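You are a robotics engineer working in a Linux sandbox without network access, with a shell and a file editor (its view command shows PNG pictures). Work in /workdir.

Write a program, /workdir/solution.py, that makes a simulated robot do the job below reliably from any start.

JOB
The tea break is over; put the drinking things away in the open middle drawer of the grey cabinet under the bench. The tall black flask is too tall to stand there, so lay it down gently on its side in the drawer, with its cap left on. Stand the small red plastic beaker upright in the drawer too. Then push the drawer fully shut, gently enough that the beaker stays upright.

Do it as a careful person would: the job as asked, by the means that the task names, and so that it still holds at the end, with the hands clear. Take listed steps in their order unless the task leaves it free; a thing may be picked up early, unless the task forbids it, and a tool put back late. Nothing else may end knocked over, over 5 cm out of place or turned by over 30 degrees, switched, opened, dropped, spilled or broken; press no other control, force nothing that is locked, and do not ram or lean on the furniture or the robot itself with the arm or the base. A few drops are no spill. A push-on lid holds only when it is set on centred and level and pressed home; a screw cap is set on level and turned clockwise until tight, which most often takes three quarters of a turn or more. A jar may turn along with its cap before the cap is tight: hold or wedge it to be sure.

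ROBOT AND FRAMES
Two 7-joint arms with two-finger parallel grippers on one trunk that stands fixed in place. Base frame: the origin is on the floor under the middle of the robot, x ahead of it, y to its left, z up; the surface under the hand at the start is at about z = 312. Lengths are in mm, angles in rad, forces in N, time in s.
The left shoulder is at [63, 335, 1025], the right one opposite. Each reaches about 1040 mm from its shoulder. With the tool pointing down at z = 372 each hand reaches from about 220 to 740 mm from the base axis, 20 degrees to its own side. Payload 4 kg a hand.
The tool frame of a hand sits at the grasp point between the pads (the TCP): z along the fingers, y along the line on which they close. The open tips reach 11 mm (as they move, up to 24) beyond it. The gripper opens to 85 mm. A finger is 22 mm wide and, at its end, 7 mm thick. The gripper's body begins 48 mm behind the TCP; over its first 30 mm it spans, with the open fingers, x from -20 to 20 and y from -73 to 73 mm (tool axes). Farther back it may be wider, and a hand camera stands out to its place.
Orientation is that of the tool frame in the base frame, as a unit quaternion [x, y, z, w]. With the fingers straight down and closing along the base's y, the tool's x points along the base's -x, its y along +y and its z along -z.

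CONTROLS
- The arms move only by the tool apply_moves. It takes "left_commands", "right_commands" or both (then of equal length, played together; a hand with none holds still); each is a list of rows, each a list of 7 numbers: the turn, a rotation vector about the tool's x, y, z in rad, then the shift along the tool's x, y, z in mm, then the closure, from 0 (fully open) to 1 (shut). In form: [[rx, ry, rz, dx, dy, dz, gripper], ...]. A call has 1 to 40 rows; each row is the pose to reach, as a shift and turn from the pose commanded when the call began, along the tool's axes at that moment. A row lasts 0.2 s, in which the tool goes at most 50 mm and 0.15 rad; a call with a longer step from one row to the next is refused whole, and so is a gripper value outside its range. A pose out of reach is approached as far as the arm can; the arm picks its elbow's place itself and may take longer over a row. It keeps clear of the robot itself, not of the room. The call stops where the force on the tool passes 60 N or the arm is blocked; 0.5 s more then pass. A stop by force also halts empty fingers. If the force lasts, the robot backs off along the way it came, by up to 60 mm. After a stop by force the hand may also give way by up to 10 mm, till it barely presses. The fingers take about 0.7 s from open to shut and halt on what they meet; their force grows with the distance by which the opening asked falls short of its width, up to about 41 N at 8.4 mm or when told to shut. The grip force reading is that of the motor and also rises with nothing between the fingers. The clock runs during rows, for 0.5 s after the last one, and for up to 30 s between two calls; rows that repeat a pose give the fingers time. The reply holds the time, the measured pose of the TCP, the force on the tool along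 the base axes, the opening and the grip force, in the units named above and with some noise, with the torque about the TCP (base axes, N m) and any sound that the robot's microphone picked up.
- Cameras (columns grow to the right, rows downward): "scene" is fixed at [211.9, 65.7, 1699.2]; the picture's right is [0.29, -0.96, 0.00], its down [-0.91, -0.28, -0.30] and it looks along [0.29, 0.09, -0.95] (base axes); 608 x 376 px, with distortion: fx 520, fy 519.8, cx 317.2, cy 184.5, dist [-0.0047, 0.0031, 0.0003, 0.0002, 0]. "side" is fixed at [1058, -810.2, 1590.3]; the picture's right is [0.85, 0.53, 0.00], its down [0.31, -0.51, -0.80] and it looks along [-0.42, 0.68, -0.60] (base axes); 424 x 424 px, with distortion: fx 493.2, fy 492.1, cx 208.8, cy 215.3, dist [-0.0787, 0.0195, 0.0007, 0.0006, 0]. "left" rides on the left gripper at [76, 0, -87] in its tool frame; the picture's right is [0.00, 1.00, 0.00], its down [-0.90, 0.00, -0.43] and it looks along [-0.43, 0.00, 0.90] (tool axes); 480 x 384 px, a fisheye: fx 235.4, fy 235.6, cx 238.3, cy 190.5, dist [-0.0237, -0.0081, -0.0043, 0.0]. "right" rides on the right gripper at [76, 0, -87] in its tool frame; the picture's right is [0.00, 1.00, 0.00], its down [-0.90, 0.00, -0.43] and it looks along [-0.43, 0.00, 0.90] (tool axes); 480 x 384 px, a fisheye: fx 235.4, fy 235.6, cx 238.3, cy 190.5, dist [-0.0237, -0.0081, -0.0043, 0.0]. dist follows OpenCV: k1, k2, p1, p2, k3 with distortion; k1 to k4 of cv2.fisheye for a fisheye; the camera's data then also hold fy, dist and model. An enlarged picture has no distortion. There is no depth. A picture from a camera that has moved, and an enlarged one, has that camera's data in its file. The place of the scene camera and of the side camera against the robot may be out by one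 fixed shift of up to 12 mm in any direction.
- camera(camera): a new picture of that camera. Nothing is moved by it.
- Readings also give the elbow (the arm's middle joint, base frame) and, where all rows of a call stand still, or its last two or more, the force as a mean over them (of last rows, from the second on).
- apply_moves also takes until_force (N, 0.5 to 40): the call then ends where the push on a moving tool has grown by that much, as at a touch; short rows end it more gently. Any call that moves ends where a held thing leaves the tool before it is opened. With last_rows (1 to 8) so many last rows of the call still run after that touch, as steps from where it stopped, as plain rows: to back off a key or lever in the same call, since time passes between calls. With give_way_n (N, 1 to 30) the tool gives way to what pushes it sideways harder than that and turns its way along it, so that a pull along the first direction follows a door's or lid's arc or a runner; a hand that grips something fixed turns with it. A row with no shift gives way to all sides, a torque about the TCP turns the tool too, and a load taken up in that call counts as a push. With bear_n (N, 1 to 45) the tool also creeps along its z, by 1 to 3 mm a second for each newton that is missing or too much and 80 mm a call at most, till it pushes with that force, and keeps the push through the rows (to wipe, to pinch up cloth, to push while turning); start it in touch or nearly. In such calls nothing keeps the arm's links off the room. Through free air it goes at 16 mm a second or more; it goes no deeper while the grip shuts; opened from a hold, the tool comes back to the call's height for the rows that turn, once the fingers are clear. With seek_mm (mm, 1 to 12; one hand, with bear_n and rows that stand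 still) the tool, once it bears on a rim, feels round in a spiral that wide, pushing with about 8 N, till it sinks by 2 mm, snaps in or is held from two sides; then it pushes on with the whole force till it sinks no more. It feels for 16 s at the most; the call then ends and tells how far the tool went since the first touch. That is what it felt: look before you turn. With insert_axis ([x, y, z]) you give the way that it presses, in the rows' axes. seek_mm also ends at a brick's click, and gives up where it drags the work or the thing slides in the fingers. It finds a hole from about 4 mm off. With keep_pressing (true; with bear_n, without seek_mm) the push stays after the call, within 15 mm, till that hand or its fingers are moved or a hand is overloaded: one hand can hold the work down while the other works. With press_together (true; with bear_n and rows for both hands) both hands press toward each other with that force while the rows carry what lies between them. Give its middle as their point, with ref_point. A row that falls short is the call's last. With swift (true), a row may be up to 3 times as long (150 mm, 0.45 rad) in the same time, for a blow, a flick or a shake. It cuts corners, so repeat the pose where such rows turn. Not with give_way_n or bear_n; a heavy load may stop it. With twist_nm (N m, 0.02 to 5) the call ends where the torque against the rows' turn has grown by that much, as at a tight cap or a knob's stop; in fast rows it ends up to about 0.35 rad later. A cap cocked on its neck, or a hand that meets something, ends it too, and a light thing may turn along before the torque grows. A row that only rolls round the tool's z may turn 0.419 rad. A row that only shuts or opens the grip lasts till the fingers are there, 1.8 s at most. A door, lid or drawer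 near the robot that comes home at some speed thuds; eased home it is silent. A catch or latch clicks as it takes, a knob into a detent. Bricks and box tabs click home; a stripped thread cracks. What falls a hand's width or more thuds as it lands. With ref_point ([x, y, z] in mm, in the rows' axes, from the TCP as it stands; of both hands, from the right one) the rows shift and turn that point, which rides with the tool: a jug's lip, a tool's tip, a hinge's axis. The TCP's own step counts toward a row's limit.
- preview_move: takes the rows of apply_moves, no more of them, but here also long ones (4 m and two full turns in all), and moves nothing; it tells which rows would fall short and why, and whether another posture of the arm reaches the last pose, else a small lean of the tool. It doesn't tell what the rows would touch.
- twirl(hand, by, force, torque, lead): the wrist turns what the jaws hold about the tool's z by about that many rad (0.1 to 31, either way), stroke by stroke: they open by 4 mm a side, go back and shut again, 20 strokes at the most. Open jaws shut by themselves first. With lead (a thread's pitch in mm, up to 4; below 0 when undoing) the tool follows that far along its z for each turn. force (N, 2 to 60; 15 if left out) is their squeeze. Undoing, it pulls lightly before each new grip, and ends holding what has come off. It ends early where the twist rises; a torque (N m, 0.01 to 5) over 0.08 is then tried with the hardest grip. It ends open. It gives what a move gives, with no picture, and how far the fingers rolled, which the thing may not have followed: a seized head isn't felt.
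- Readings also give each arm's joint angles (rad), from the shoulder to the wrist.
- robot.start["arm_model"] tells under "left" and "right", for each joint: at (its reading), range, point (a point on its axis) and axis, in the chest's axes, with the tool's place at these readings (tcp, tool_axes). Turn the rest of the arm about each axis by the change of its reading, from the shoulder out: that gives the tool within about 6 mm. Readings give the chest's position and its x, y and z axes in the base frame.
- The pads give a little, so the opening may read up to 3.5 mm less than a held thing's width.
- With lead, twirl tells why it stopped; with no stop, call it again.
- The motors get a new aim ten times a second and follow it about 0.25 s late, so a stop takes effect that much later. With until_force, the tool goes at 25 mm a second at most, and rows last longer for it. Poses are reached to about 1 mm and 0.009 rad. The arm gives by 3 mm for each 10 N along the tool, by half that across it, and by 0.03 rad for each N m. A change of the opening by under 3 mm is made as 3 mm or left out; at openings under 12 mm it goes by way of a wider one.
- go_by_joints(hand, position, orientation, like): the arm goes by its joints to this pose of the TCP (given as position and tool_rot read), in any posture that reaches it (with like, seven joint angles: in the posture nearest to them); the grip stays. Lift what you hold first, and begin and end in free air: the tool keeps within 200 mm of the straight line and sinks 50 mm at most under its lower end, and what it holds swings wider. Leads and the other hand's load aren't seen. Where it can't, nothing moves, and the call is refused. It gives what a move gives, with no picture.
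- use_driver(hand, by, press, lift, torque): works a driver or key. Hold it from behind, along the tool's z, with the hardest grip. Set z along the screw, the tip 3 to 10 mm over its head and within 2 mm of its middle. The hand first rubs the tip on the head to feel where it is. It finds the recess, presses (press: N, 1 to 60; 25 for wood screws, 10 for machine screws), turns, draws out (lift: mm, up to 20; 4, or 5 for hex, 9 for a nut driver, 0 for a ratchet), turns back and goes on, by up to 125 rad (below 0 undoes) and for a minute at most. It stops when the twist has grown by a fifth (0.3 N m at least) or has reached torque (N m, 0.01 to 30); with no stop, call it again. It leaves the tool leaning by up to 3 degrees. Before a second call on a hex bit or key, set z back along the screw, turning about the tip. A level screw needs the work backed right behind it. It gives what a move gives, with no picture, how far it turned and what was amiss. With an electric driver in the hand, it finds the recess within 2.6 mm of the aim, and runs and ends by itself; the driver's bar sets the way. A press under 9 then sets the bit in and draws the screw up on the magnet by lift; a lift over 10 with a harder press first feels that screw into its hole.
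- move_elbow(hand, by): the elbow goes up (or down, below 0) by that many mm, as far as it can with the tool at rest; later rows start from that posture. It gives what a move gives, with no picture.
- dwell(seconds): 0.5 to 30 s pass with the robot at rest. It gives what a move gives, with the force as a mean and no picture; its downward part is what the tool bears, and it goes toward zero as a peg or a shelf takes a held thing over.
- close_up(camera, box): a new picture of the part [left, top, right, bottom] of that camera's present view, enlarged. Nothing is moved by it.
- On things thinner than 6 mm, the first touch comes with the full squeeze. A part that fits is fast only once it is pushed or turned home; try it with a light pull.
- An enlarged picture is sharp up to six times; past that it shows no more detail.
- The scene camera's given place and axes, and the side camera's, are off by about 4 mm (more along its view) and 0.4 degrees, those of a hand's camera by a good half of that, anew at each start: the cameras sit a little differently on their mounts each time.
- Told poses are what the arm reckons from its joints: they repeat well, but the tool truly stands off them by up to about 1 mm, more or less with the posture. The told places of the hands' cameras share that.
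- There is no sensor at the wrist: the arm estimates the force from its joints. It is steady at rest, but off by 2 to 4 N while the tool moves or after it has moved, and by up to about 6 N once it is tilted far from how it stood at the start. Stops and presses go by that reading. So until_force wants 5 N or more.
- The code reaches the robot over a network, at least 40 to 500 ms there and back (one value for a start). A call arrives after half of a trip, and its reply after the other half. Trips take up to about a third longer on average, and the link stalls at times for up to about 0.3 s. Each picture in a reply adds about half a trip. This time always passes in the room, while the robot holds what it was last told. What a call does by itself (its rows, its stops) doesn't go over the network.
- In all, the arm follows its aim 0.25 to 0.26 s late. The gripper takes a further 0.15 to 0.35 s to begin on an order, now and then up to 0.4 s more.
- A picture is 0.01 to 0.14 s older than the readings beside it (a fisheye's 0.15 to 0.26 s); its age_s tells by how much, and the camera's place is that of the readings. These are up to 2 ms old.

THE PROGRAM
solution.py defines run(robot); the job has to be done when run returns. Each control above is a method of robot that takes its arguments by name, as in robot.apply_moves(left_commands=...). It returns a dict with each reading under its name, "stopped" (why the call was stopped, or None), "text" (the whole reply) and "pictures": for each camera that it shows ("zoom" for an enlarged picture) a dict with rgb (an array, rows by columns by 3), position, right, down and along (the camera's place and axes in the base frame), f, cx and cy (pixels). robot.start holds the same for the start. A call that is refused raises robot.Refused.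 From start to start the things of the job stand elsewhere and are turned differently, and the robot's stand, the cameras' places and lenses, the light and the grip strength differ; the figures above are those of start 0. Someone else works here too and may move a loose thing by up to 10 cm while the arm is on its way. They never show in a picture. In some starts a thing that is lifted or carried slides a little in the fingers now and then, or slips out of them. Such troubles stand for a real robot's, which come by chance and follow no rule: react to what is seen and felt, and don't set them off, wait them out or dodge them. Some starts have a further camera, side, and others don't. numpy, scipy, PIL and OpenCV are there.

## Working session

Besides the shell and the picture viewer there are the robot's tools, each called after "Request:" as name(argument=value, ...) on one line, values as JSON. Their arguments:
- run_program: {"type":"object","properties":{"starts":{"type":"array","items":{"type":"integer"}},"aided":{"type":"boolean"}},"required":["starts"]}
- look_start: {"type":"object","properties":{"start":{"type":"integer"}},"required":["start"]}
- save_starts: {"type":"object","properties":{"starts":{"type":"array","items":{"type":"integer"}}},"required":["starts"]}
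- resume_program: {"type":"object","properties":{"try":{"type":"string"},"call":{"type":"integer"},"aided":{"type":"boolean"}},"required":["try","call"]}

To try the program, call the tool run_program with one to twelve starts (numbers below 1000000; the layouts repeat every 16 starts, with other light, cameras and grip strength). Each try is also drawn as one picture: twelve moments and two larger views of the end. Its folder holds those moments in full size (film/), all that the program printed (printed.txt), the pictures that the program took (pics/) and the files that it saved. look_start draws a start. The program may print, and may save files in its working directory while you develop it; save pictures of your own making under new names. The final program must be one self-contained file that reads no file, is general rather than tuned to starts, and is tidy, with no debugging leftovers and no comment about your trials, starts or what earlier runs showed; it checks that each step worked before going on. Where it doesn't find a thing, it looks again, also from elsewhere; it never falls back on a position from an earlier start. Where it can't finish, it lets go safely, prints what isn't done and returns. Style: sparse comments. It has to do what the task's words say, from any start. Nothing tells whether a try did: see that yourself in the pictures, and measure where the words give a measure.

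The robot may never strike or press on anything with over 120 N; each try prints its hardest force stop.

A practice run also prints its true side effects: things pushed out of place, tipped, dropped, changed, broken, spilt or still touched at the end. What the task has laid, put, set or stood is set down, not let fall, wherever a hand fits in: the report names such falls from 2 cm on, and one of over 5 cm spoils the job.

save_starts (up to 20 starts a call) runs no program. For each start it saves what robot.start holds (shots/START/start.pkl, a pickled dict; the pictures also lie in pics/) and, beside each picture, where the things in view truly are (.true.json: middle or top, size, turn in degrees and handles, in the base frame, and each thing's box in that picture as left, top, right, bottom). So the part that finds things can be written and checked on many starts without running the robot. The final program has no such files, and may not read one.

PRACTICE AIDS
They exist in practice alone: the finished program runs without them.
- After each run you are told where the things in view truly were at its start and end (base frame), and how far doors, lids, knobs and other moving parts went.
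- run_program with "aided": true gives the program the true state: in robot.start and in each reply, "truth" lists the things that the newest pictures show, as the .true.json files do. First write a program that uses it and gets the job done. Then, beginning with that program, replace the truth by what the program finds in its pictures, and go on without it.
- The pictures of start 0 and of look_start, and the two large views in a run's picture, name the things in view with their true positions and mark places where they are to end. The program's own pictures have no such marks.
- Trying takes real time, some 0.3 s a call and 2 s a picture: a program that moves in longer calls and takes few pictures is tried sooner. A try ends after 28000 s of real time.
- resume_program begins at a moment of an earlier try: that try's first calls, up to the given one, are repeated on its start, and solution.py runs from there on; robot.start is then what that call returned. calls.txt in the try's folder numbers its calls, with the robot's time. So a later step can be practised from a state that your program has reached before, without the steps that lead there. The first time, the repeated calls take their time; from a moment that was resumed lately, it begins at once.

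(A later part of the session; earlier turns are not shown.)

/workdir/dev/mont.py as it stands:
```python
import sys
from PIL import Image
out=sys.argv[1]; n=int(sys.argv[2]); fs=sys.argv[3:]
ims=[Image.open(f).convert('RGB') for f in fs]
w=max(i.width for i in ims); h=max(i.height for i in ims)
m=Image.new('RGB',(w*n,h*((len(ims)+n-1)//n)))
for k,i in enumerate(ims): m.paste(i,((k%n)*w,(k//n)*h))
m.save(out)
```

View /workdir/dev/m.png

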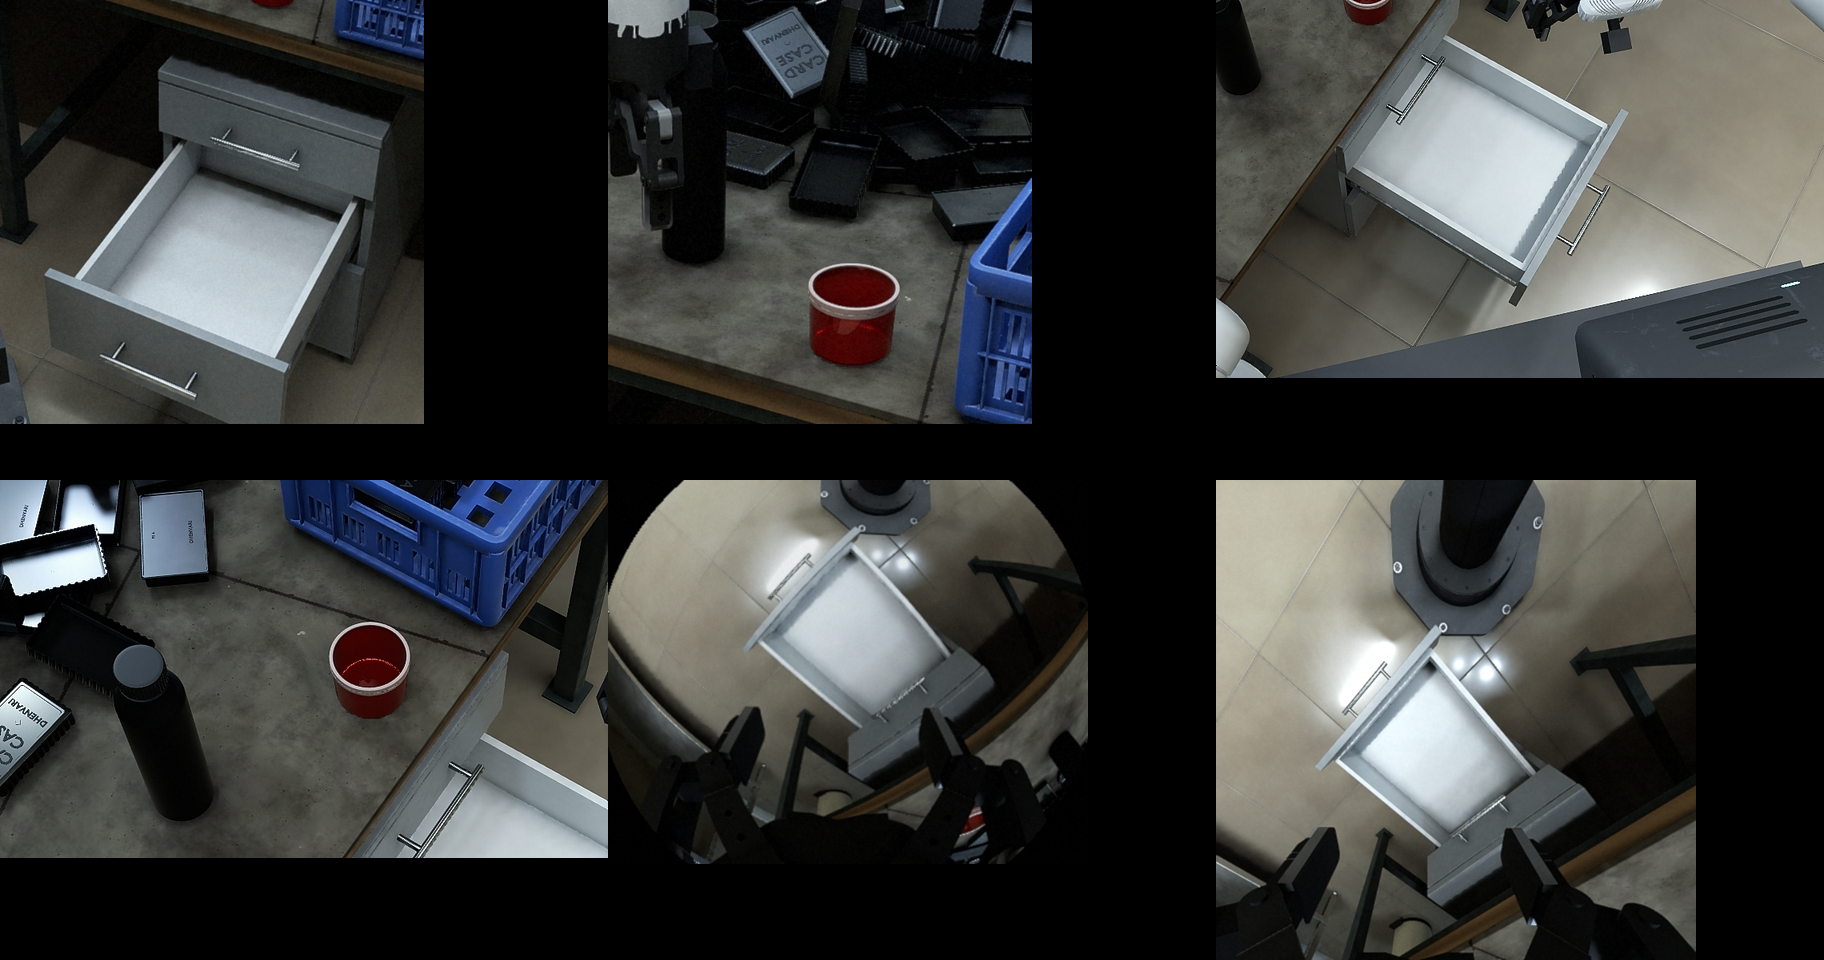

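```bash
cd /workdir; cat > dev/lib.py <<'E'
import numpy as np, cv2, json, glob, pickle
from scipy.spatial.transform import Rotation as Rot
from PIL import Image
def load_pic(path):
    d=json.load(open(path[:-4]+'.json'))
    for k in ('position','right','down','along','dist'):
        if k in d: d[k]=np.array(d[k],float)
    d['rgb']=np.array(Image.open(path).convert('RGB'))
    return d
def project(pic,P):
    P=np.asarray(P,float)
    d=P-pic['position']
    x,y,z=d@pic['right'],d@pic['down'],d@pic['along']
    m=pic.get('model')
    if m=='fisheye':
        r=np.hypot(x,y)+1e-9; th=np.arctan2(r,z); k=pic['dist']; t2=th*th
        s=th*(1+t2*(k[0]+t2*(k[1]+t2*(k[2]+t2*k[3]))))/r
        a,b=x*s,y*s
    else:
        z=np.maximum(z,1e-3); a,b=x/z,y/z
        if m=='radial':
            k1,k2,p1,p2,k3=pic['dist']; r2=a*a+b*b; g=1+r2*(k1+r2*(k2+r2*k3))
            a,b=a*g+2*p1*a*b+p2*(r2+2*a*a), b*g+p1*(r2+2*b*b)+2*p2*a*b
    return np.stack([pic['cx']+pic['f']*a,pic['cy']+pic.get('fy',pic['f'])*b],-1)
def rays(pic,uv):
    uv=np.asarray(uv,float)
    a=(uv[...,0]-pic['cx'])/pic['f']; b=(uv[...,1]-pic['cy'])/pic.get('fy',pic['f'])
    m=pic.get('model')
    if m=='fisheye':
        rd=np.hypot(a,b)+1e-9; th=rd.copy(); k=pic['dist']
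        for _ in range(12):
            t2=th*th; th=np.minimum(rd/(1+t2*(k[0]+t2*(k[1]+t2*(k[2]+t2*k[3])))),1.6)
        x,y,z=a/rd*np.sin(th),b/rd*np.sin(th),np.cos(th)
    else:
        x,y=a,b
        if m=='radial':
            k1,k2,p1,p2,k3=pic['dist']
            for _ in range(8):
                r2=x*x+y*y; g=1+r2*(k1+r2*(k2+r2*k3))
                x,y=(a-2*p1*x*y-p2*(r2+2*x*x))/g,(b-p1*(r2+2*y*y)-2*p2*x*y)/g
        z=np.ones_like(x)
    d=x[...,None]*pic['right']+y[...,None]*pic['down']+z[...,None]*pic['along']
    return d/np.linalg.norm(d,axis=-1,keepdims=True)
def truth(i):
    T={}
    for f in glob.glob(f'/workdir/shots/{i}/pics/*.true.json'):
        for t in json.load(open(f))['things']: T.setdefault(t['name'],t)
    return T
def room(i):
    T=truth(i); t=T['middle grey cabinet drawer inside']
    a=np.radians(t['yaw']+90)
    R=np.array([[np.cos(a),-np.sin(a),0],[np.sin(a),np.cos(a),0],[0,0,1]])
    return np.array([t['top'][0],t['top'][1],0.]),R
def start(i): return pickle.load(open(f'/workdir/shots/{i}/start.pkl','rb'))
def box_edges(b):
    x0,x1,y0,y1,z0,z1=b; E=[]
    for y in(y0,y1):
        for z in(z0,z1): E.append(((x0,y,z),(x1,y,z)))
    for x in(x0,x1):
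        for z in(z0,z1): E.append(((x,y0,z),(x,y1,z)))
    for x in(x0,x1):
        for y in(y0,y1): E.append(((x,y,z0),(x,y,z1)))
    return E
def draw(pic,edges,o,R,s=2,col=(0,255,0),im=None,gamma=1):
    if im is None:
        im=cv2.resize((255*(pic['rgb']/255.)**gamma).astype(np.uint8),None,fx=s,fy=s,interpolation=cv2.INTER_CUBIC)
    for a,b in edges:
        P=np.linspace(a,b,30)@R.T+o
        ok=(P-pic['position'])@pic['along']>30
        if ok.sum()<2: continue
        uv=(project(pic,P[ok])+0.5)*s-0.5
        cv2.polylines(im,[np.round(np.clip(uv,-1e4,1e4)*16).astype(np.int32)],False,col,1,cv2.LINE_AA,4)
    return im
E
python3 - <<'E'
import sys; sys.path.insert(0,'/workdir/dev')
from lib import *
for i in range(16):
    o,R=room(i); T=truth(i)
    f=(np.array(T['black flask']['centre'])-o)@R; b=(np.array(T['red beaker']['centre'])-o)@R
    print(i,'robot in room',(-o@R).round(),'flask',f.round()[:2],'beaker',b.round()[:2],'dist',np.hypot(*(f-b)[:2]).round(), 'handle',((np.array(T['middle grey cabinet drawer']['handles'][0])-o)@R).round())
seen=set()
for i in list(range(32))+[5003,999999]:
    o,R=room(i)
    for f in glob.glob(f'/workdir/shots/{i}/pics/*.true.json'):
        for t in json.load(open(f))['things']:
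            if t['name'] in('black flask','red beaker','flask cap') or 'drawer' in t['name']: continue
            c=(np.array(t['centre'])-o)@R
            k=(t['name'],)+tuple((c/8).round())
            if k in seen: continue
            seen.add(k)
            if 'crate' in t['name'] or (c[2]<812 and 'lid' in t['name']): print(i,t['name'],c.round(),t['size'],t['yaw'],t['foot_top_z'])
E
```

```text
0 robot in room [-383.  420.    0.] flask [158. 267.] beaker [260. 120.] dist 179.0 handle [-301.   -0.  368.]
1 robot in room [-383.  420.    0.] flask [161. 109.] beaker [351. 128.] dist 191.0 handle [-301.   -0.  368.]
2 robot in room [-383.  470.    0.] flask [208. 313.] beaker [332.  52.] dist 289.0 handle [-301.   -0.  368.]
3 robot in room [-433.  470.    0.] flask [233. 136.] beaker [305. 299.] dist 178.0 handle [-301.   -0.  368.]
4 robot in room [-383.  470.    0.] flask [177. 260.] beaker [249. 139.] dist 141.0 handle [-301.   -0.  368.]
5 robot in room [-433.  520.    0.] flask [243. 301.] beaker [148. 137.] dist 189.0 handle [-301.   -0.  368.]
6 robot in room [-433.  470.    0.] flask [151. 412.] beaker [279. 202.] dist 245.0 handle [-301.   -0.  368.]
7 robot in room [-383.  520.    0.] flask [176. 436.] beaker [277. 156.] dist 298.0 handle [-301.   -0.  368.]
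8 robot in room [-383.  570.    0.] flask [161. 408.] beaker [211. 125.] dist 287.0 handle [-301.   -0.  368.]
9 robot in room [-383.  470.    0.] flask [206. 436.] beaker [267. 136.] dist 305.0 handle [-301.   -0.  368.]
10 robot in room [-383.  520.    0.] flask [148. 346.] beaker [354. 318.] dist 208.0 handle [-301.   -0.  368.]
11 robot in room [-483. -230.    0.] flask [151. 405.] beaker [204. 239.] dist 174.0 handle [-301.    0.  368.]
12 robot in room [-383.  520.    0.] flask [208. 424.] beaker [197. 222.] dist 203.0 handle [-301.   -0.  368.]
13 robot in room [-383.  470.    0.] flask [298. 252.] beaker [198.  24.] dist 249.0 handle [-301.    1.  368.]
14 robot in room [-383.  420.    0.] flask [143. 413.] beaker [331. 120.] dist 348.0 handle [-301.   -0.  368.]
15 robot in room [-433.  520.    0.] flask [154. 252.] beaker [238.  28.] dist 239.0 handle [-301.   -0.  368.]
0 ribbed case lid [500. 299. 791.] [125.0, 80.0, 22.0] -48.0 [780.0, 802.0]
0 ribbed case lid [489. 166. 806.] [125.0, 80.0, 22.0] 54.0 [780.0, 832.0]
0 ribbed case lid [508. 483. 794.] [125.0, 80.0, 22.0] 63.0 [783.0, 805.0]
5 ribbed case lid [422. 804. 791.] [125.0, 80.0, 22.0] -39.0 [780.0, 802.0]
5 ribbed case lid [503. 686. 794.] [125.0, 80.0, 22.0] 38.0 [783.0, 805.0]
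5 ribbed case lid [472. 590. 794.] [125.0, 80.0, 22.0] 48.0 [783.0, 805.0]
11 finished case crate [ 267. -310.  865.] [400.0, 300.0, 170.0] -135.0 [780.0, 950.0]
11 ribbed case lid [ 322. -194.  806.] [125.0, 80.0, 22.0] -45.0 [795.0, 817.0]
11 ribbed case lid [ 322. -288.  806.] [125.0, 80.0, 22.0] -42.0 [795.0, 817.0]
21 ribbed case lid [423. 805. 791.] [125.0, 80.0, 22.0] -39.0 [780.0, 802.0]
```

```bash
cd /workdir; cat > solution.py <<'E'
import numpy as np, pickle
from scipy.spatial.transform import Rotation as Rot
def frame(z,xh):
    z=np.array(z,float);z/=np.linalg.norm(z);x=np.array(xh,float);x-=z*(x@z);x/=np.linalg.norm(x)
    return np.stack([x,np.cross(z,x),z],1)
def run(robot):
    st=[robot.start]
    def go(h,p,R,g=0):
        while True:
            s=st[-1]; p0=np.array(s[h+'_position']); R0=Rot.from_quat(s[h+'_tool_rot']).as_matrix()
            d=R0.T@(np.array(p)-p0); w=Rot.from_matrix(R0.T@R).as_rotvec()
            n=int(max(1,np.ceil(np.linalg.norm(d)/30),np.ceil(np.linalg.norm(w)/.1)))
            rows=[[*(w*k/n),*(d*k/n),g] for k in range(1,min(n,40)+1)]
            r=robot.apply_moves(**{h+'_commands':[[float(v) for v in x] for x in rows]}); st.append(r)
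            print(r['stopped'],r[h+'_position'],r[h+'_joint angles'],r[h+'_elbow'])
            if n<=40: break
    def grid(cam,W,H,n=2):
        for i in range(n):
            for j in range(n):
                robot.close_up(camera=cam,box=[W[0]+(W[1]-W[0])*i//n,H[0]+(H[1]-H[0])*j//n,W[0]+(W[1]-W[0])*(i+1)//n,H[0]+(H[1]-H[0])*(j+1)//n])
    o=np.array([603,-62,0.]); c=np.sqrt(.5); Rw=np.array([[c,-c,0],[c,c,0],[0,0,1]])
    for p,z,x in [((-150,0,800),(0,0,-1),(-1,1,0)),((-300,-250,700),(0.7,0.4,-.6),(-1,0,-1)),((-350,-50,620),(1,0,-.5),(0,0,-1))]:
        go('right',o+Rw@p,Rw@frame(z,x))
        robot.camera(camera='right')
        grid('right',(80,400),(0,320))
    grid('side',(0,424),(0,424),3)
E
```

```text
(no output)
```

Request:
run_program(starts=[13])

```text
start 13: the program ran to its end; ended at 11 s after 27 calls; force stops 0; side effects: none; picture: runs/004_start13/film.png
truly, at the start (base frame, mm): black flask middle [636.0, 327.0, 911.0], turned -56.0 degrees; middle grey cabinet drawer inside top [603.0, -62.0, 312.0], turned -45.0 degrees; red beaker middle [726.0, 95.0, 814.0], turned -132.0 degrees; middle grey cabinet drawer middle [558.0, -107.0, 348.0], slid to 400.0 (shut 0.0, open 455.0); ribbed case lid middle [520.0, 687.0, 869.0], turned 45.0 degrees; card case middle [520.0, 687.0, 866.0], turned 45.0 degrees; ribbed case lid middle [518.0, 690.0, 844.0], turned 49.0 degrees; ribbed case lid middle [471.0, 778.0, 844.0], turned 37.0 degrees; card case middle [518.0, 690.0, 841.0], turned 49.0 degrees; ribbed case lid middle [521.0, 690.0, 819.0], turned 45.0 degrees; ribbed case lid middle [474.0, 778.0, 819.0], turned 39.0 degrees; ribbed case lid middle [334.0, 806.0, 791.0], turned -39.0 degrees; card case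 middle [521.0, 690.0, 816.0], turned 45.0 degrees; ribbed case lid middle [521.0, 689.0, 794.0], turned 48.0 degrees; ribbed case lid middle [474.0, 780.0, 794.0], turned 38.0 degrees; card case middle [521.0, 689.0, 791.0], turned 48.0 degrees
truly, at the end (base frame, mm): black flask middle [636.0, 327.0, 911.0], turned -56.0 degrees; middle grey cabinet drawer inside top [603.0, -62.0, 312.0], turned -45.0 degrees; red beaker middle [726.0, 95.0, 814.0], turned -132.0 degrees; middle grey cabinet drawer middle [558.0, -107.0, 348.0], slid to 400.0 (shut 0.0, open 455.0); ribbed case lid middle [520.0, 687.0, 869.0], turned 45.0 degrees; card case middle [520.0, 687.0, 866.0], turned 45.0 degrees; ribbed case lid middle [518.0, 690.0, 844.0], turned 49.0 degrees; ribbed case lid middle [471.0, 778.0, 844.0], turned 37.0 degrees; card case middle [518.0, 690.0, 841.0], turned 49.0 degrees; ribbed case lid middle [521.0, 690.0, 819.0], turned 45.0 degrees; ribbed case lid middle [474.0, 778.0, 819.0], turned 39.0 degrees; ribbed case lid middle [334.0, 806.0, 791.0], turned -39.0 degrees; card case middle [521.0, 690.0, 816.0], turned 45.0 degrees; ribbed case lid middle [521.0, 689.0, 794.0], turned 48.0 degrees; ribbed case lid middle [474.0, 780.0, 794.0], turned 38.0 degrees; ribbed case lid middle [621.0, 635.0, 844.0], turned 63.0 degrees
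truly, parts that move: middle grey cabinet drawer slides from 0 (shut) to 455 (open) mm: 400 at the start, 400 to 400 on the way, 400 at the end
None [497.2, -168.3, 799.3] [0.099, 0.728, -0.387, 1.756, 0.384, 0.735, 2.454] [337.0, -308.1, 1341.1]
None [542.2, -350.9, 736.1] [-1.121, 1.857, -1.733, 1.847, 1.548, 1.241, 3.058] [225.1, -701.0, 912.0]
None [534.0, -350.7, 729.7] [-1.15, 1.902, -1.74, 1.894, 1.597, 1.244, 3.058] [212.1, -700.1, 894.0]
```

```bash
cd /workdir; ls runs/004_start13/pics/*.png | xargs -n1 basename | tr '\n' ' '; python3 dev/mont.py dev/m.png 4 $(ls runs/004_start13/pics/*_zoom.png | head -8)
```

```text
000_left.png 000_right.png 000_scene.png 000_side.png 002_right.png 003_zoom.png 004_zoom.png 005_zoom.png 006_zoom.png 009_right.png 010_zoom.png 011_zoom.png 012_zoom.png 013_zoom.png 015_right.png 016_zoom.png 017_zoom.png 018_zoom.png 019_zoom.png 020_zoom.png 021_zoom.png 022_zoom.png 023_zoom.png 024_zoom.png 025_zoom.png 026_zoom.png 027_zoom.png 028_zoom.png 
```

View /workdir/dev/m.png

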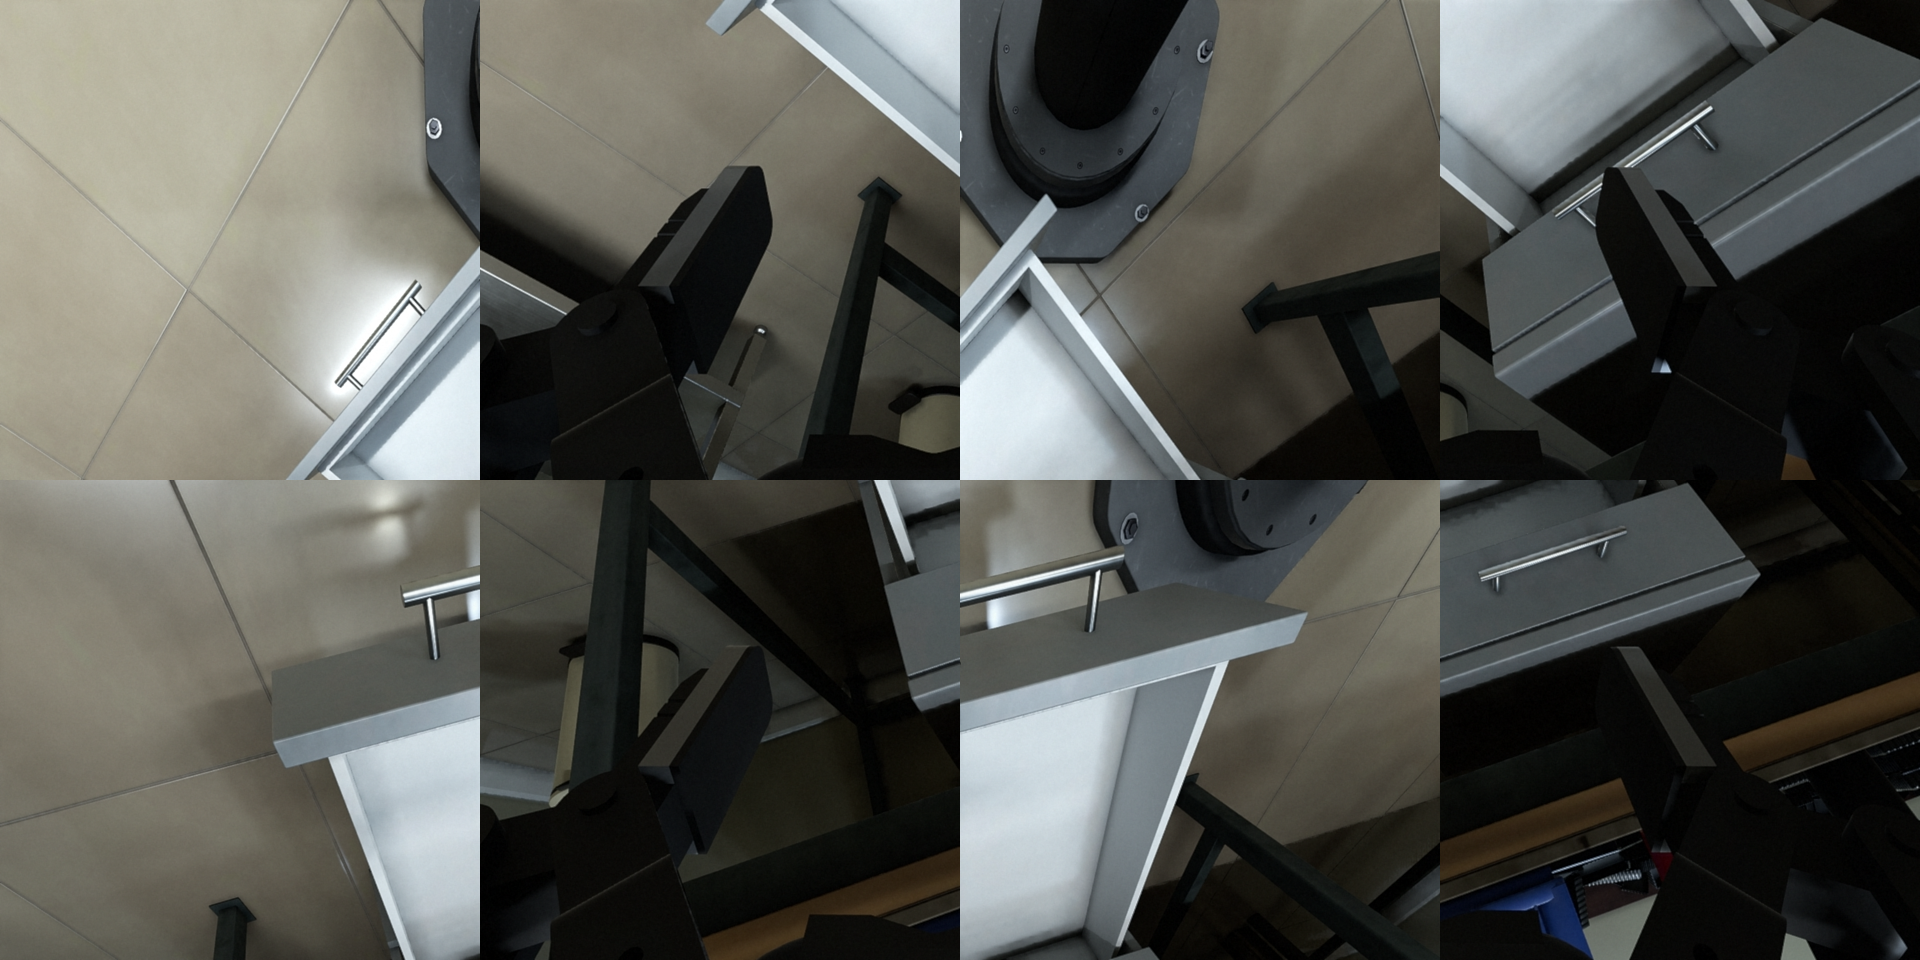

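```bash
cd /workdir; cat > dev/tri.py <<'E'
from lib import *
D='/workdir/runs/004_start13/pics/'
o,R=room(13)
def tri(*obs):
    A=np.zeros((3,3));b=np.zeros(3);L=[]
    for n,uv in obs:
        p=load_pic(glob.glob(D+'%03d_*.png'%n)[0]); d=rays(p,np.array(uv,float)); M=np.eye(3)-np.outer(d,d); A+=M;b+=M@p['position'];L.append((M,p['position']))
    x=np.linalg.solve(A,b)
    return ((x-o)@R).round(1),[round(np.linalg.norm(M@(x-c)),1) for M,c in L]
def plane(n,uv,ax,val):
    p=load_pic(glob.glob(D+'%03d_*.png'%n)[0]); d=rays(p,np.array(uv,float))@R; c=(p['position']-o)@R
    return (c+d*(val-c[ax])/d[ax]).round(1)
if __name__=='__main__':
    print('handle -Y',tri((3,(338,383)),(10,(403,115))))
    print('handle +Y',tri((3,(418,283)),(12,(163,76))))
    print('front top out -Y',tri((4,(226,25)),(10,(274,262))))
    print('front top in -Y',tri((4,(242,35)),(10,(284,287))))
    print('front top out +Y',tri((5,(86,194)),(12,(347,133))))
    print('front top in +Y',tri((5,(97,209)),(12,(334,163))))
    print('top handle +Y',tri((6,(272,108)),(13,(187,50))))
    print('top handle -Y',tri((6,(116,214)),(13,(39,97))))
    print('top front bottom +Y',tri((6,(380,18)),(13,(248,3))))
    print('bottom front',plane(10,(272,193),0,-265),plane(12,(225,103),0,-265))
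E
cd dev; python3 tri.py; cd ..;  python3 dev/mont.py dev/m.png 3 $(ls runs/004_start13/pics/02[0-8]_zoom.png | awk '{a[NR]=$0} END{for(j=0;j<3;j++)for(i=0;i<3;i++)print a[i*3+j+1]}'); python3 -c "
from PIL import Image; import numpy as np
a=np.array(Image.open('dev/m.png'))/255.; Image.fromarray((255*a**0.55).astype('uint8')).save('dev/m.png')"
```

```text
handle -Y (array([-302. ,  -83.7,  368.2]), [np.float64(0.5), np.float64(0.5)])
handle +Y (array([-300.6,   81.8,  374.3]), [np.float64(0.5), np.float64(0.5)])
front top out -Y (array([-262.9, -209. ,  456.9]), [np.float64(0.7), np.float64(0.7)])
front top in -Y (array([-246.8, -210.3,  453.1]), [np.float64(0.5), np.float64(0.5)])
front top out +Y (array([-261.3,  205.4,  457.6]), [np.float64(0.5), np.float64(0.5)])
front top in +Y (array([-244.9,  205.3,  459. ]), [np.float64(0.6), np.float64(0.6)])
top handle +Y (array([ 98.4,  81.2, 521.2]), [np.float64(1.3), np.float64(1.3)])
top handle -Y (array([ 99. , -87.5, 517.2]), [np.float64(0.5), np.float64(0.5)])
top front bottom +Y (array([135.3, 202.4, 464.3]), [np.float64(0.2), np.float64(0.2)])
bottom front [-265.  -207.3  297.3] [-265.   194.8  313.2]
```

View /workdir/dev/m.png

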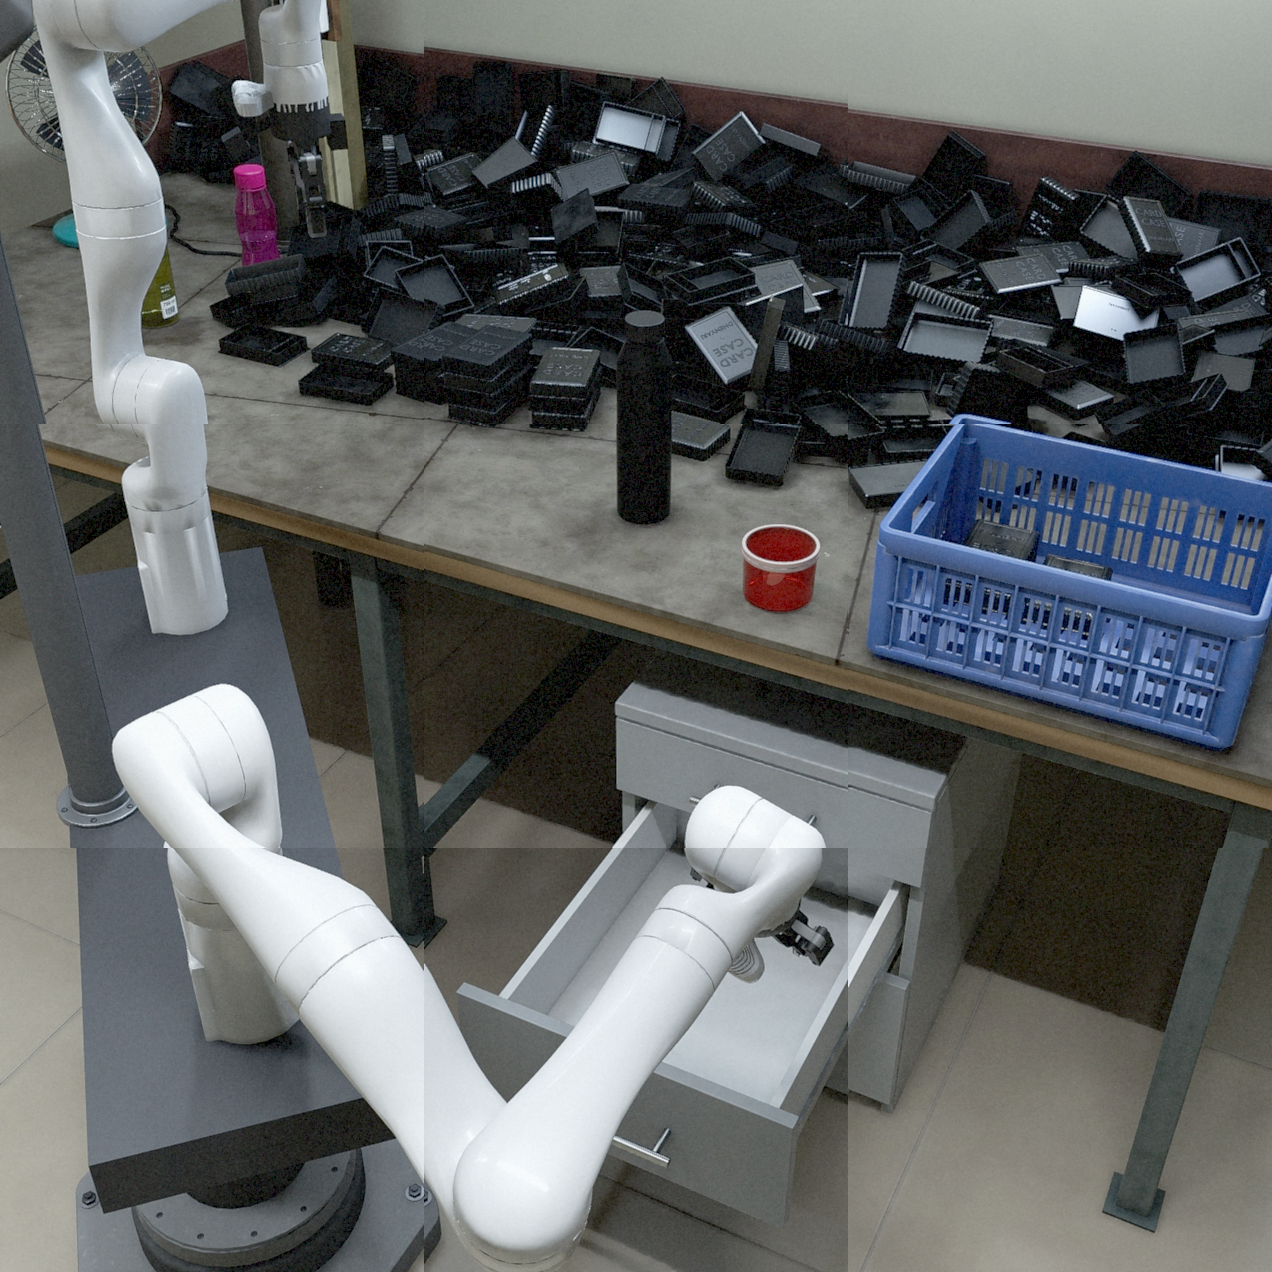

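```bash
cd /workdir/dev; cat > ov.py <<'E'
from lib import *
from tri import plane,tri
D='/workdir/runs/004_start13/pics/'
o,R=room(13)
E=[]
E+=box_edges((-264,-246,-207,207,283,458))
E+=box_edges((-233,150,-165.5,165.5,312,420))
E+=[((-246,y,420),(150,y,420)) for y in(-177.5,177.5)]
E+=[((-301,-83,368),(-301,83,368)),((99,-83,519),(99,83,519))]
E+=box_edges((136,154,-207,207,461,578))
E+=box_edges((136,700,-210,210,582,602))
B=box_edges((85,900,-700,1500,745,780))+box_edges((117,417,-510,-110,780,950))
P=box_edges((-120,160,-480,480,700,740))
ims=[]
for n in (4,5,6,12,13):
    p=load_pic(glob.glob(D+'%03d_*.png'%n)[0])
    im=draw(p,E,o,R,s=1.3,gamma=.6); im=draw(p,B,o,R,s=1.3,im=im,col=(255,255,0)); ims.append(im)
for n in (21,22,24,25):
    p=load_pic(glob.glob(D+'%03d_*.png'%n)[0]); s=624/424
    im=draw(p,E,o,R,s=s,gamma=.6); im=draw(p,B,o,R,s=s,im=im,col=(255,255,0)); im=draw(p,P,np.zeros(3),np.eye(3),s=s,im=im,col=(255,0,0)); ims.append(im[:624,:624])
Image.fromarray(np.vstack([np.hstack(ims[i*3:i*3+3]) for i in range(3)])).save('m.png')
E
python3 ov.py
```

```text
(no output)
```

View /workdir/dev/m.png

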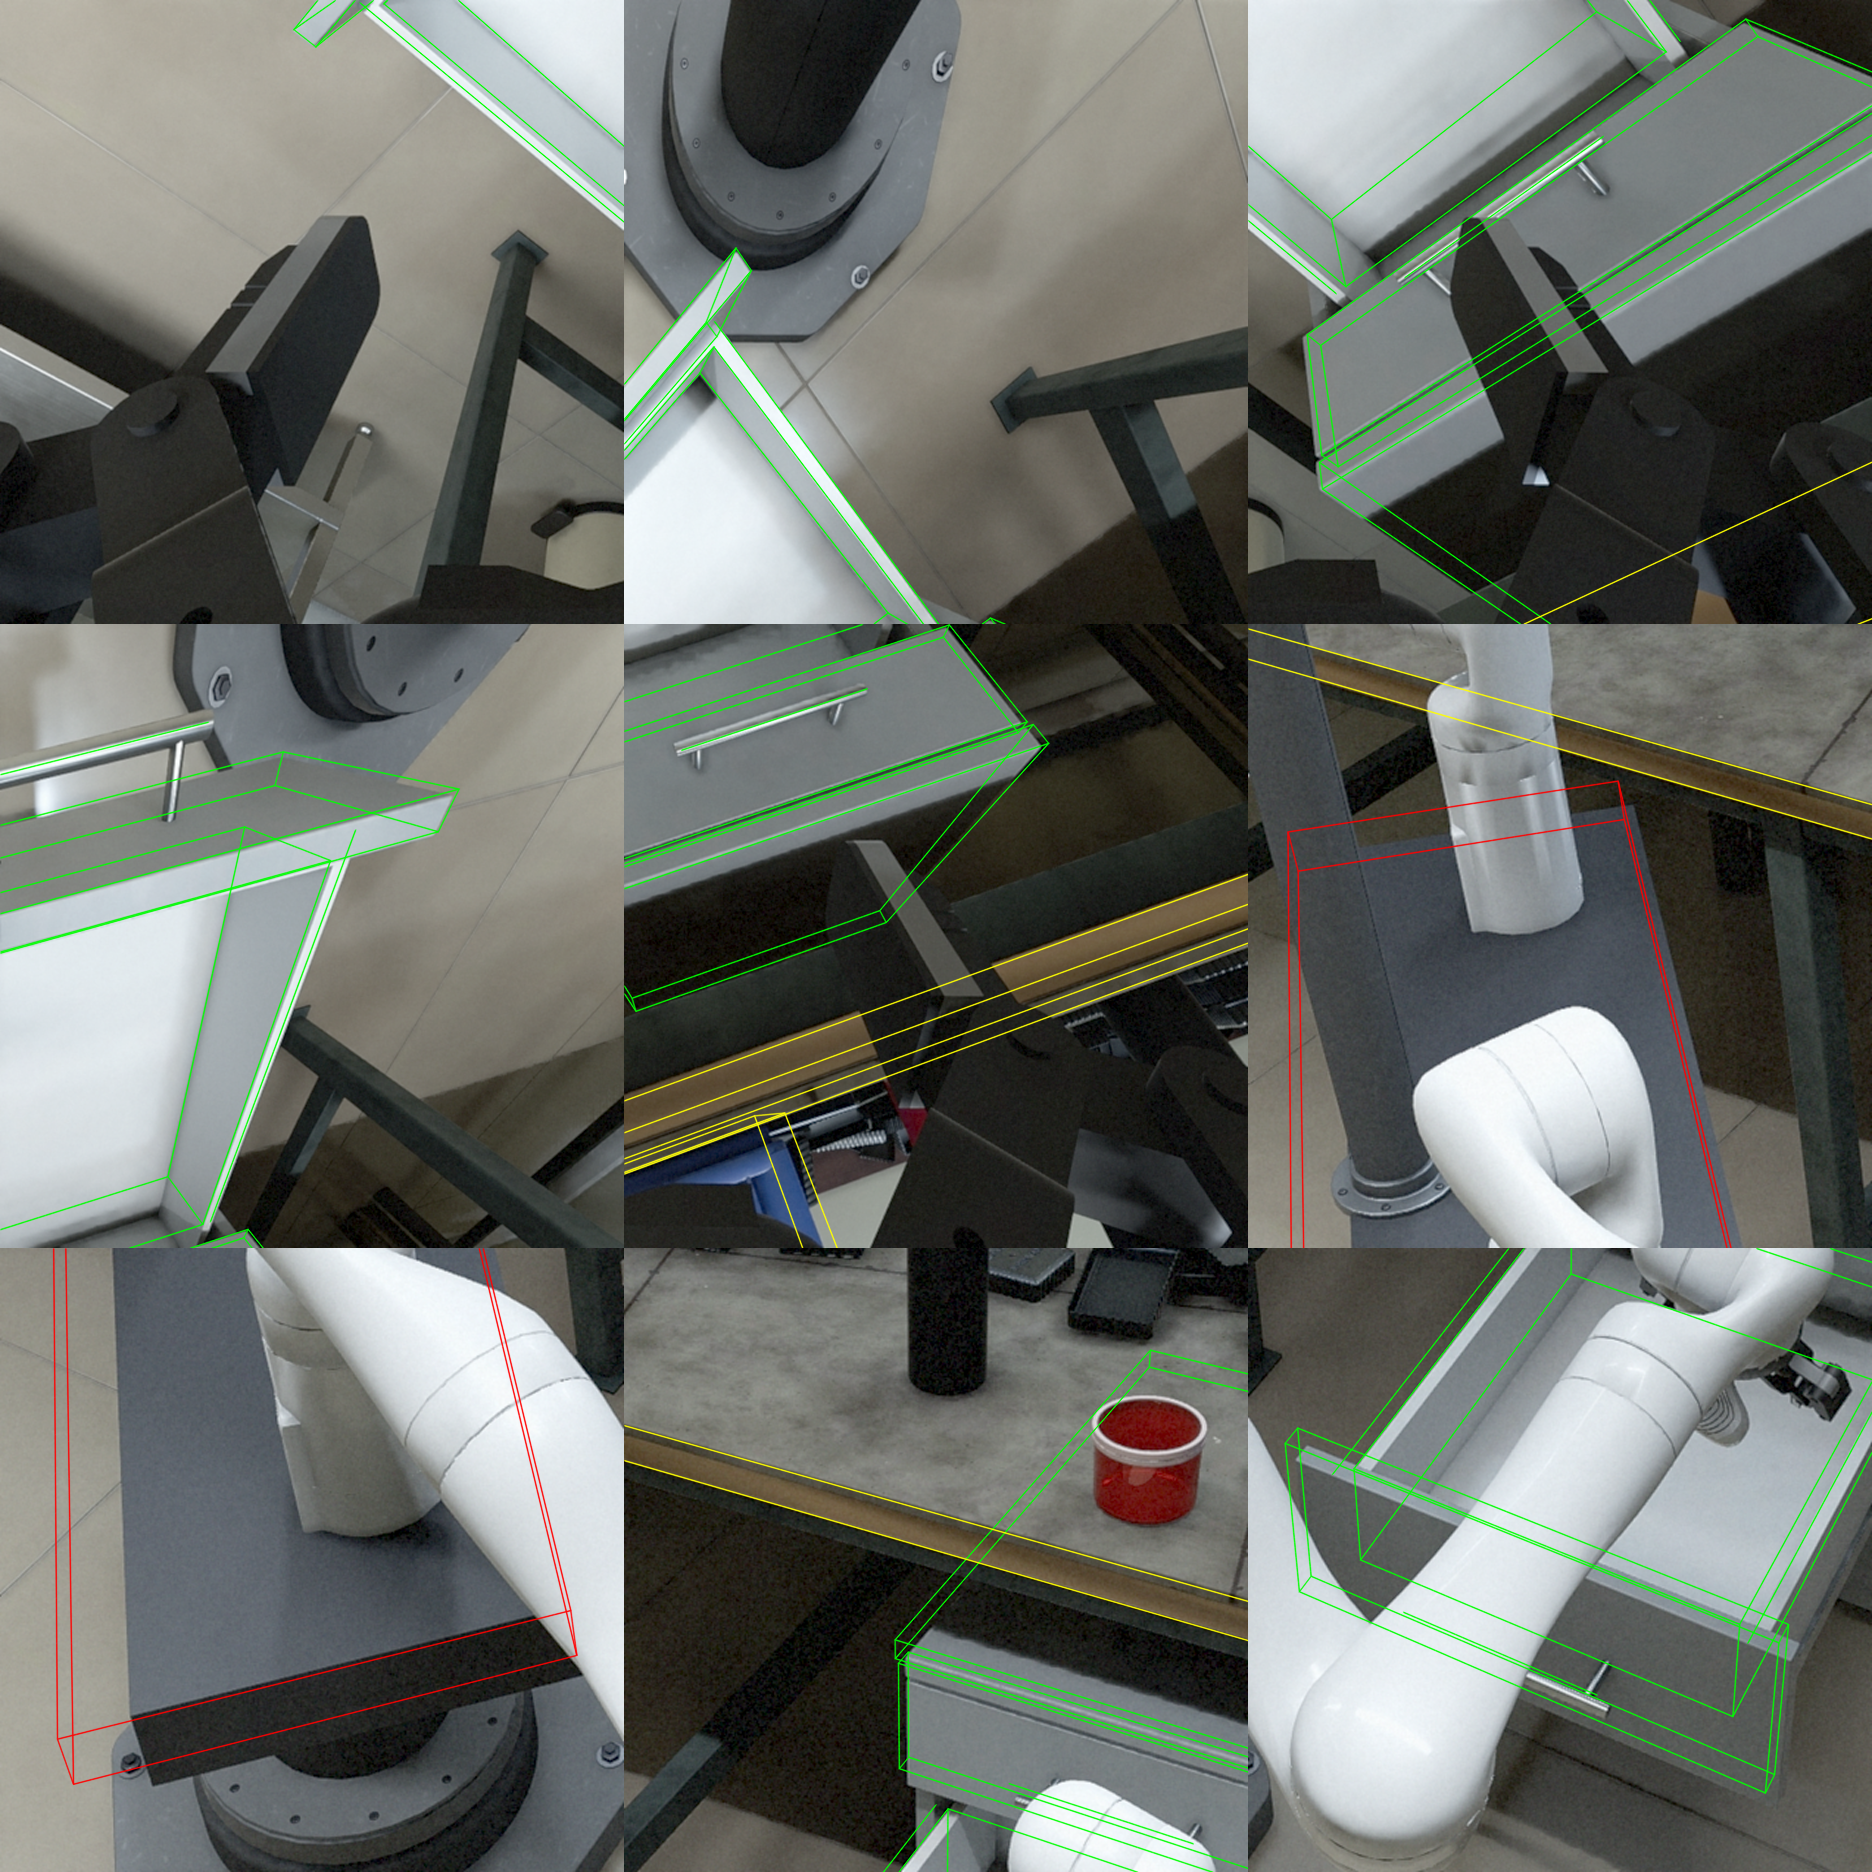

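```bash
cd /workdir; cat > dev/kin.py <<'E'
import numpy as np
from scipy.spatial.transform import Rotation as Rot
class Kin:
    def __init__(s,start,h):
        m=start['arm_model'][h]
        C=np.array(start['chest axes']).T; c=np.array(start['chest position'])
        s.at=np.array(m['at']); s.lim=np.array(m['range'])
        s.pt=np.array(m['point'])@C.T+c; s.ax=np.array(m['axis'])@C.T; s.ax/=np.linalg.norm(s.ax,axis=1)[:,None]
        s.tcp=C@m['tcp']+c; s.R=C@np.array(m['tool_axes']).T
    def fk(s,q):
        R=np.eye(3);t=np.zeros(3);P=[];A=[]
        for i in range(7):
            P.append(R@s.pt[i]+t);A.append(R@s.ax[i])
            r=Rot.from_rotvec(s.ax[i]*(q[i]-s.at[i])).as_matrix()
            t=t+R@(s.pt[i]-r@s.pt[i]);R=R@r
        p=R@s.tcp+t;P=np.array(P);A=np.array(A)
        J=np.vstack([np.cross(A,p-P).T/1000,A.T])
        return p,R@s.R,J,P
    def ik(s,q,p,R,n=30,W=np.ones(7)):
        q=np.array(q,float)
        for _ in range(n):
            a,B,J,_=s.fk(q)
            e=np.r_[(p-a)/1000,Rot.from_matrix(R@B.T).as_rotvec()]
            d=W*(J.T@np.linalg.solve((J*W)@J.T+1e-5*np.eye(6),e))
            q+=d*min(1,.2/(abs(d).max()+1e-9))
        return q
E
(cat dev/kin.py; cat <<'E'
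import pickle
def frame(z,xh):
    z=np.array(z,float);z/=np.linalg.norm(z);x=np.array(xh,float);x-=z*(x@z);x/=np.linalg.norm(x)
    return np.stack([x,np.cross(z,x),z],1)
def run(robot):
    log=[('start',robot.start)]
    h='right'; K=Kin(robot.start,h)
    rng=np.random.default_rng(0)
    def last(): return log[-1][1]
    def gj(q):
        p,R,_,_=K.fk(q); t=last()['clock']; q0=np.array(last()[h+'_joint angles'])
        try: r=robot.go_by_joints(hand=h,position=p.tolist(),orientation=Rot.from_matrix(R).as_quat().tolist(),like=list(map(float,q)))
        except robot.Refused as e: print('refused',e); return
        log.append(('gj',r)); print('gj',r['stopped'],'dq',abs(q-q0).max().round(2),'dt',round(r['clock']-t,1),(np.array(r[h+'_joint angles'])-q).round(3),(np.array(r[h+'_position'])-p).round(1), [k for k in r if k not in robot.start])
    def mv(d,w,n):
        rows=[[*(w*k/n),*(d*k/n),0] for k in range(1,n+1)]
        q0=np.array(last()[h+'_joint angles']); p,R,_,_=K.fk(q0); q=q0
        for x in rows: q=K.ik(q,p+R@x[3:6],R@Rot.from_rotvec(x[:3]).as_matrix(),5)
        r=robot.apply_moves(right_commands=[[float(v) for v in x] for x in rows]); log.append(('mv',r,rows))
        q1=np.array(r[h+'_joint angles'])
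        print('mv',r['stopped'],q1,'vs minnorm',(q1-q).round(2),'fk err',(K.fk(q1)[0]-r[h+'_position']).round(1))
    q=np.array(robot.start[h+'_joint angles'])
    for p,z,x,seed in [((450,-400,1100),(0,0,-1),(-1,0,0),(0,.5,0,1.5,0,1,1.57)),((450,-400,1100),(0,0,-1),(-1,0,0),(-.8,.9,-1.2,1.5,.8,1.3,1.2)),((450,-400,1100),(0,0,-1),(1,0,0),(0,.5,0,1.5,0,1,-1.57)),((550,-400,1000),(1,0,0),(0,0,1),(0,.5,0,2,0,-1,-1.57)),((550,-400,1000),(1,0,0),(0,0,1),(-.7,1.2,-1.2,2,-.5,-1,-.5)),((400,-500,700),(0,0,-1),(-1,0,0),(0,1,0,1.5,0,.5,1.57))]:
        q=K.ik(seed,np.array(p,float),frame(z,x),60); print('target',q.round(2))
        gj(q)
        mv(np.zeros(3),np.zeros(3),10)
        for k in range(2):
            d=rng.normal(size=3);d*=100/np.linalg.norm(d); w=rng.normal(size=3)*.15
            mv(d,w,10); 
            Rw=Rot.from_rotvec(w).as_matrix()
            mv(-Rw.T@d,-w,5)
        gj(q+0.05); gj(q)
    pickle.dump(log,open('log.pkl','wb'))
E
) > solution.py
```

```text
(no output)
```

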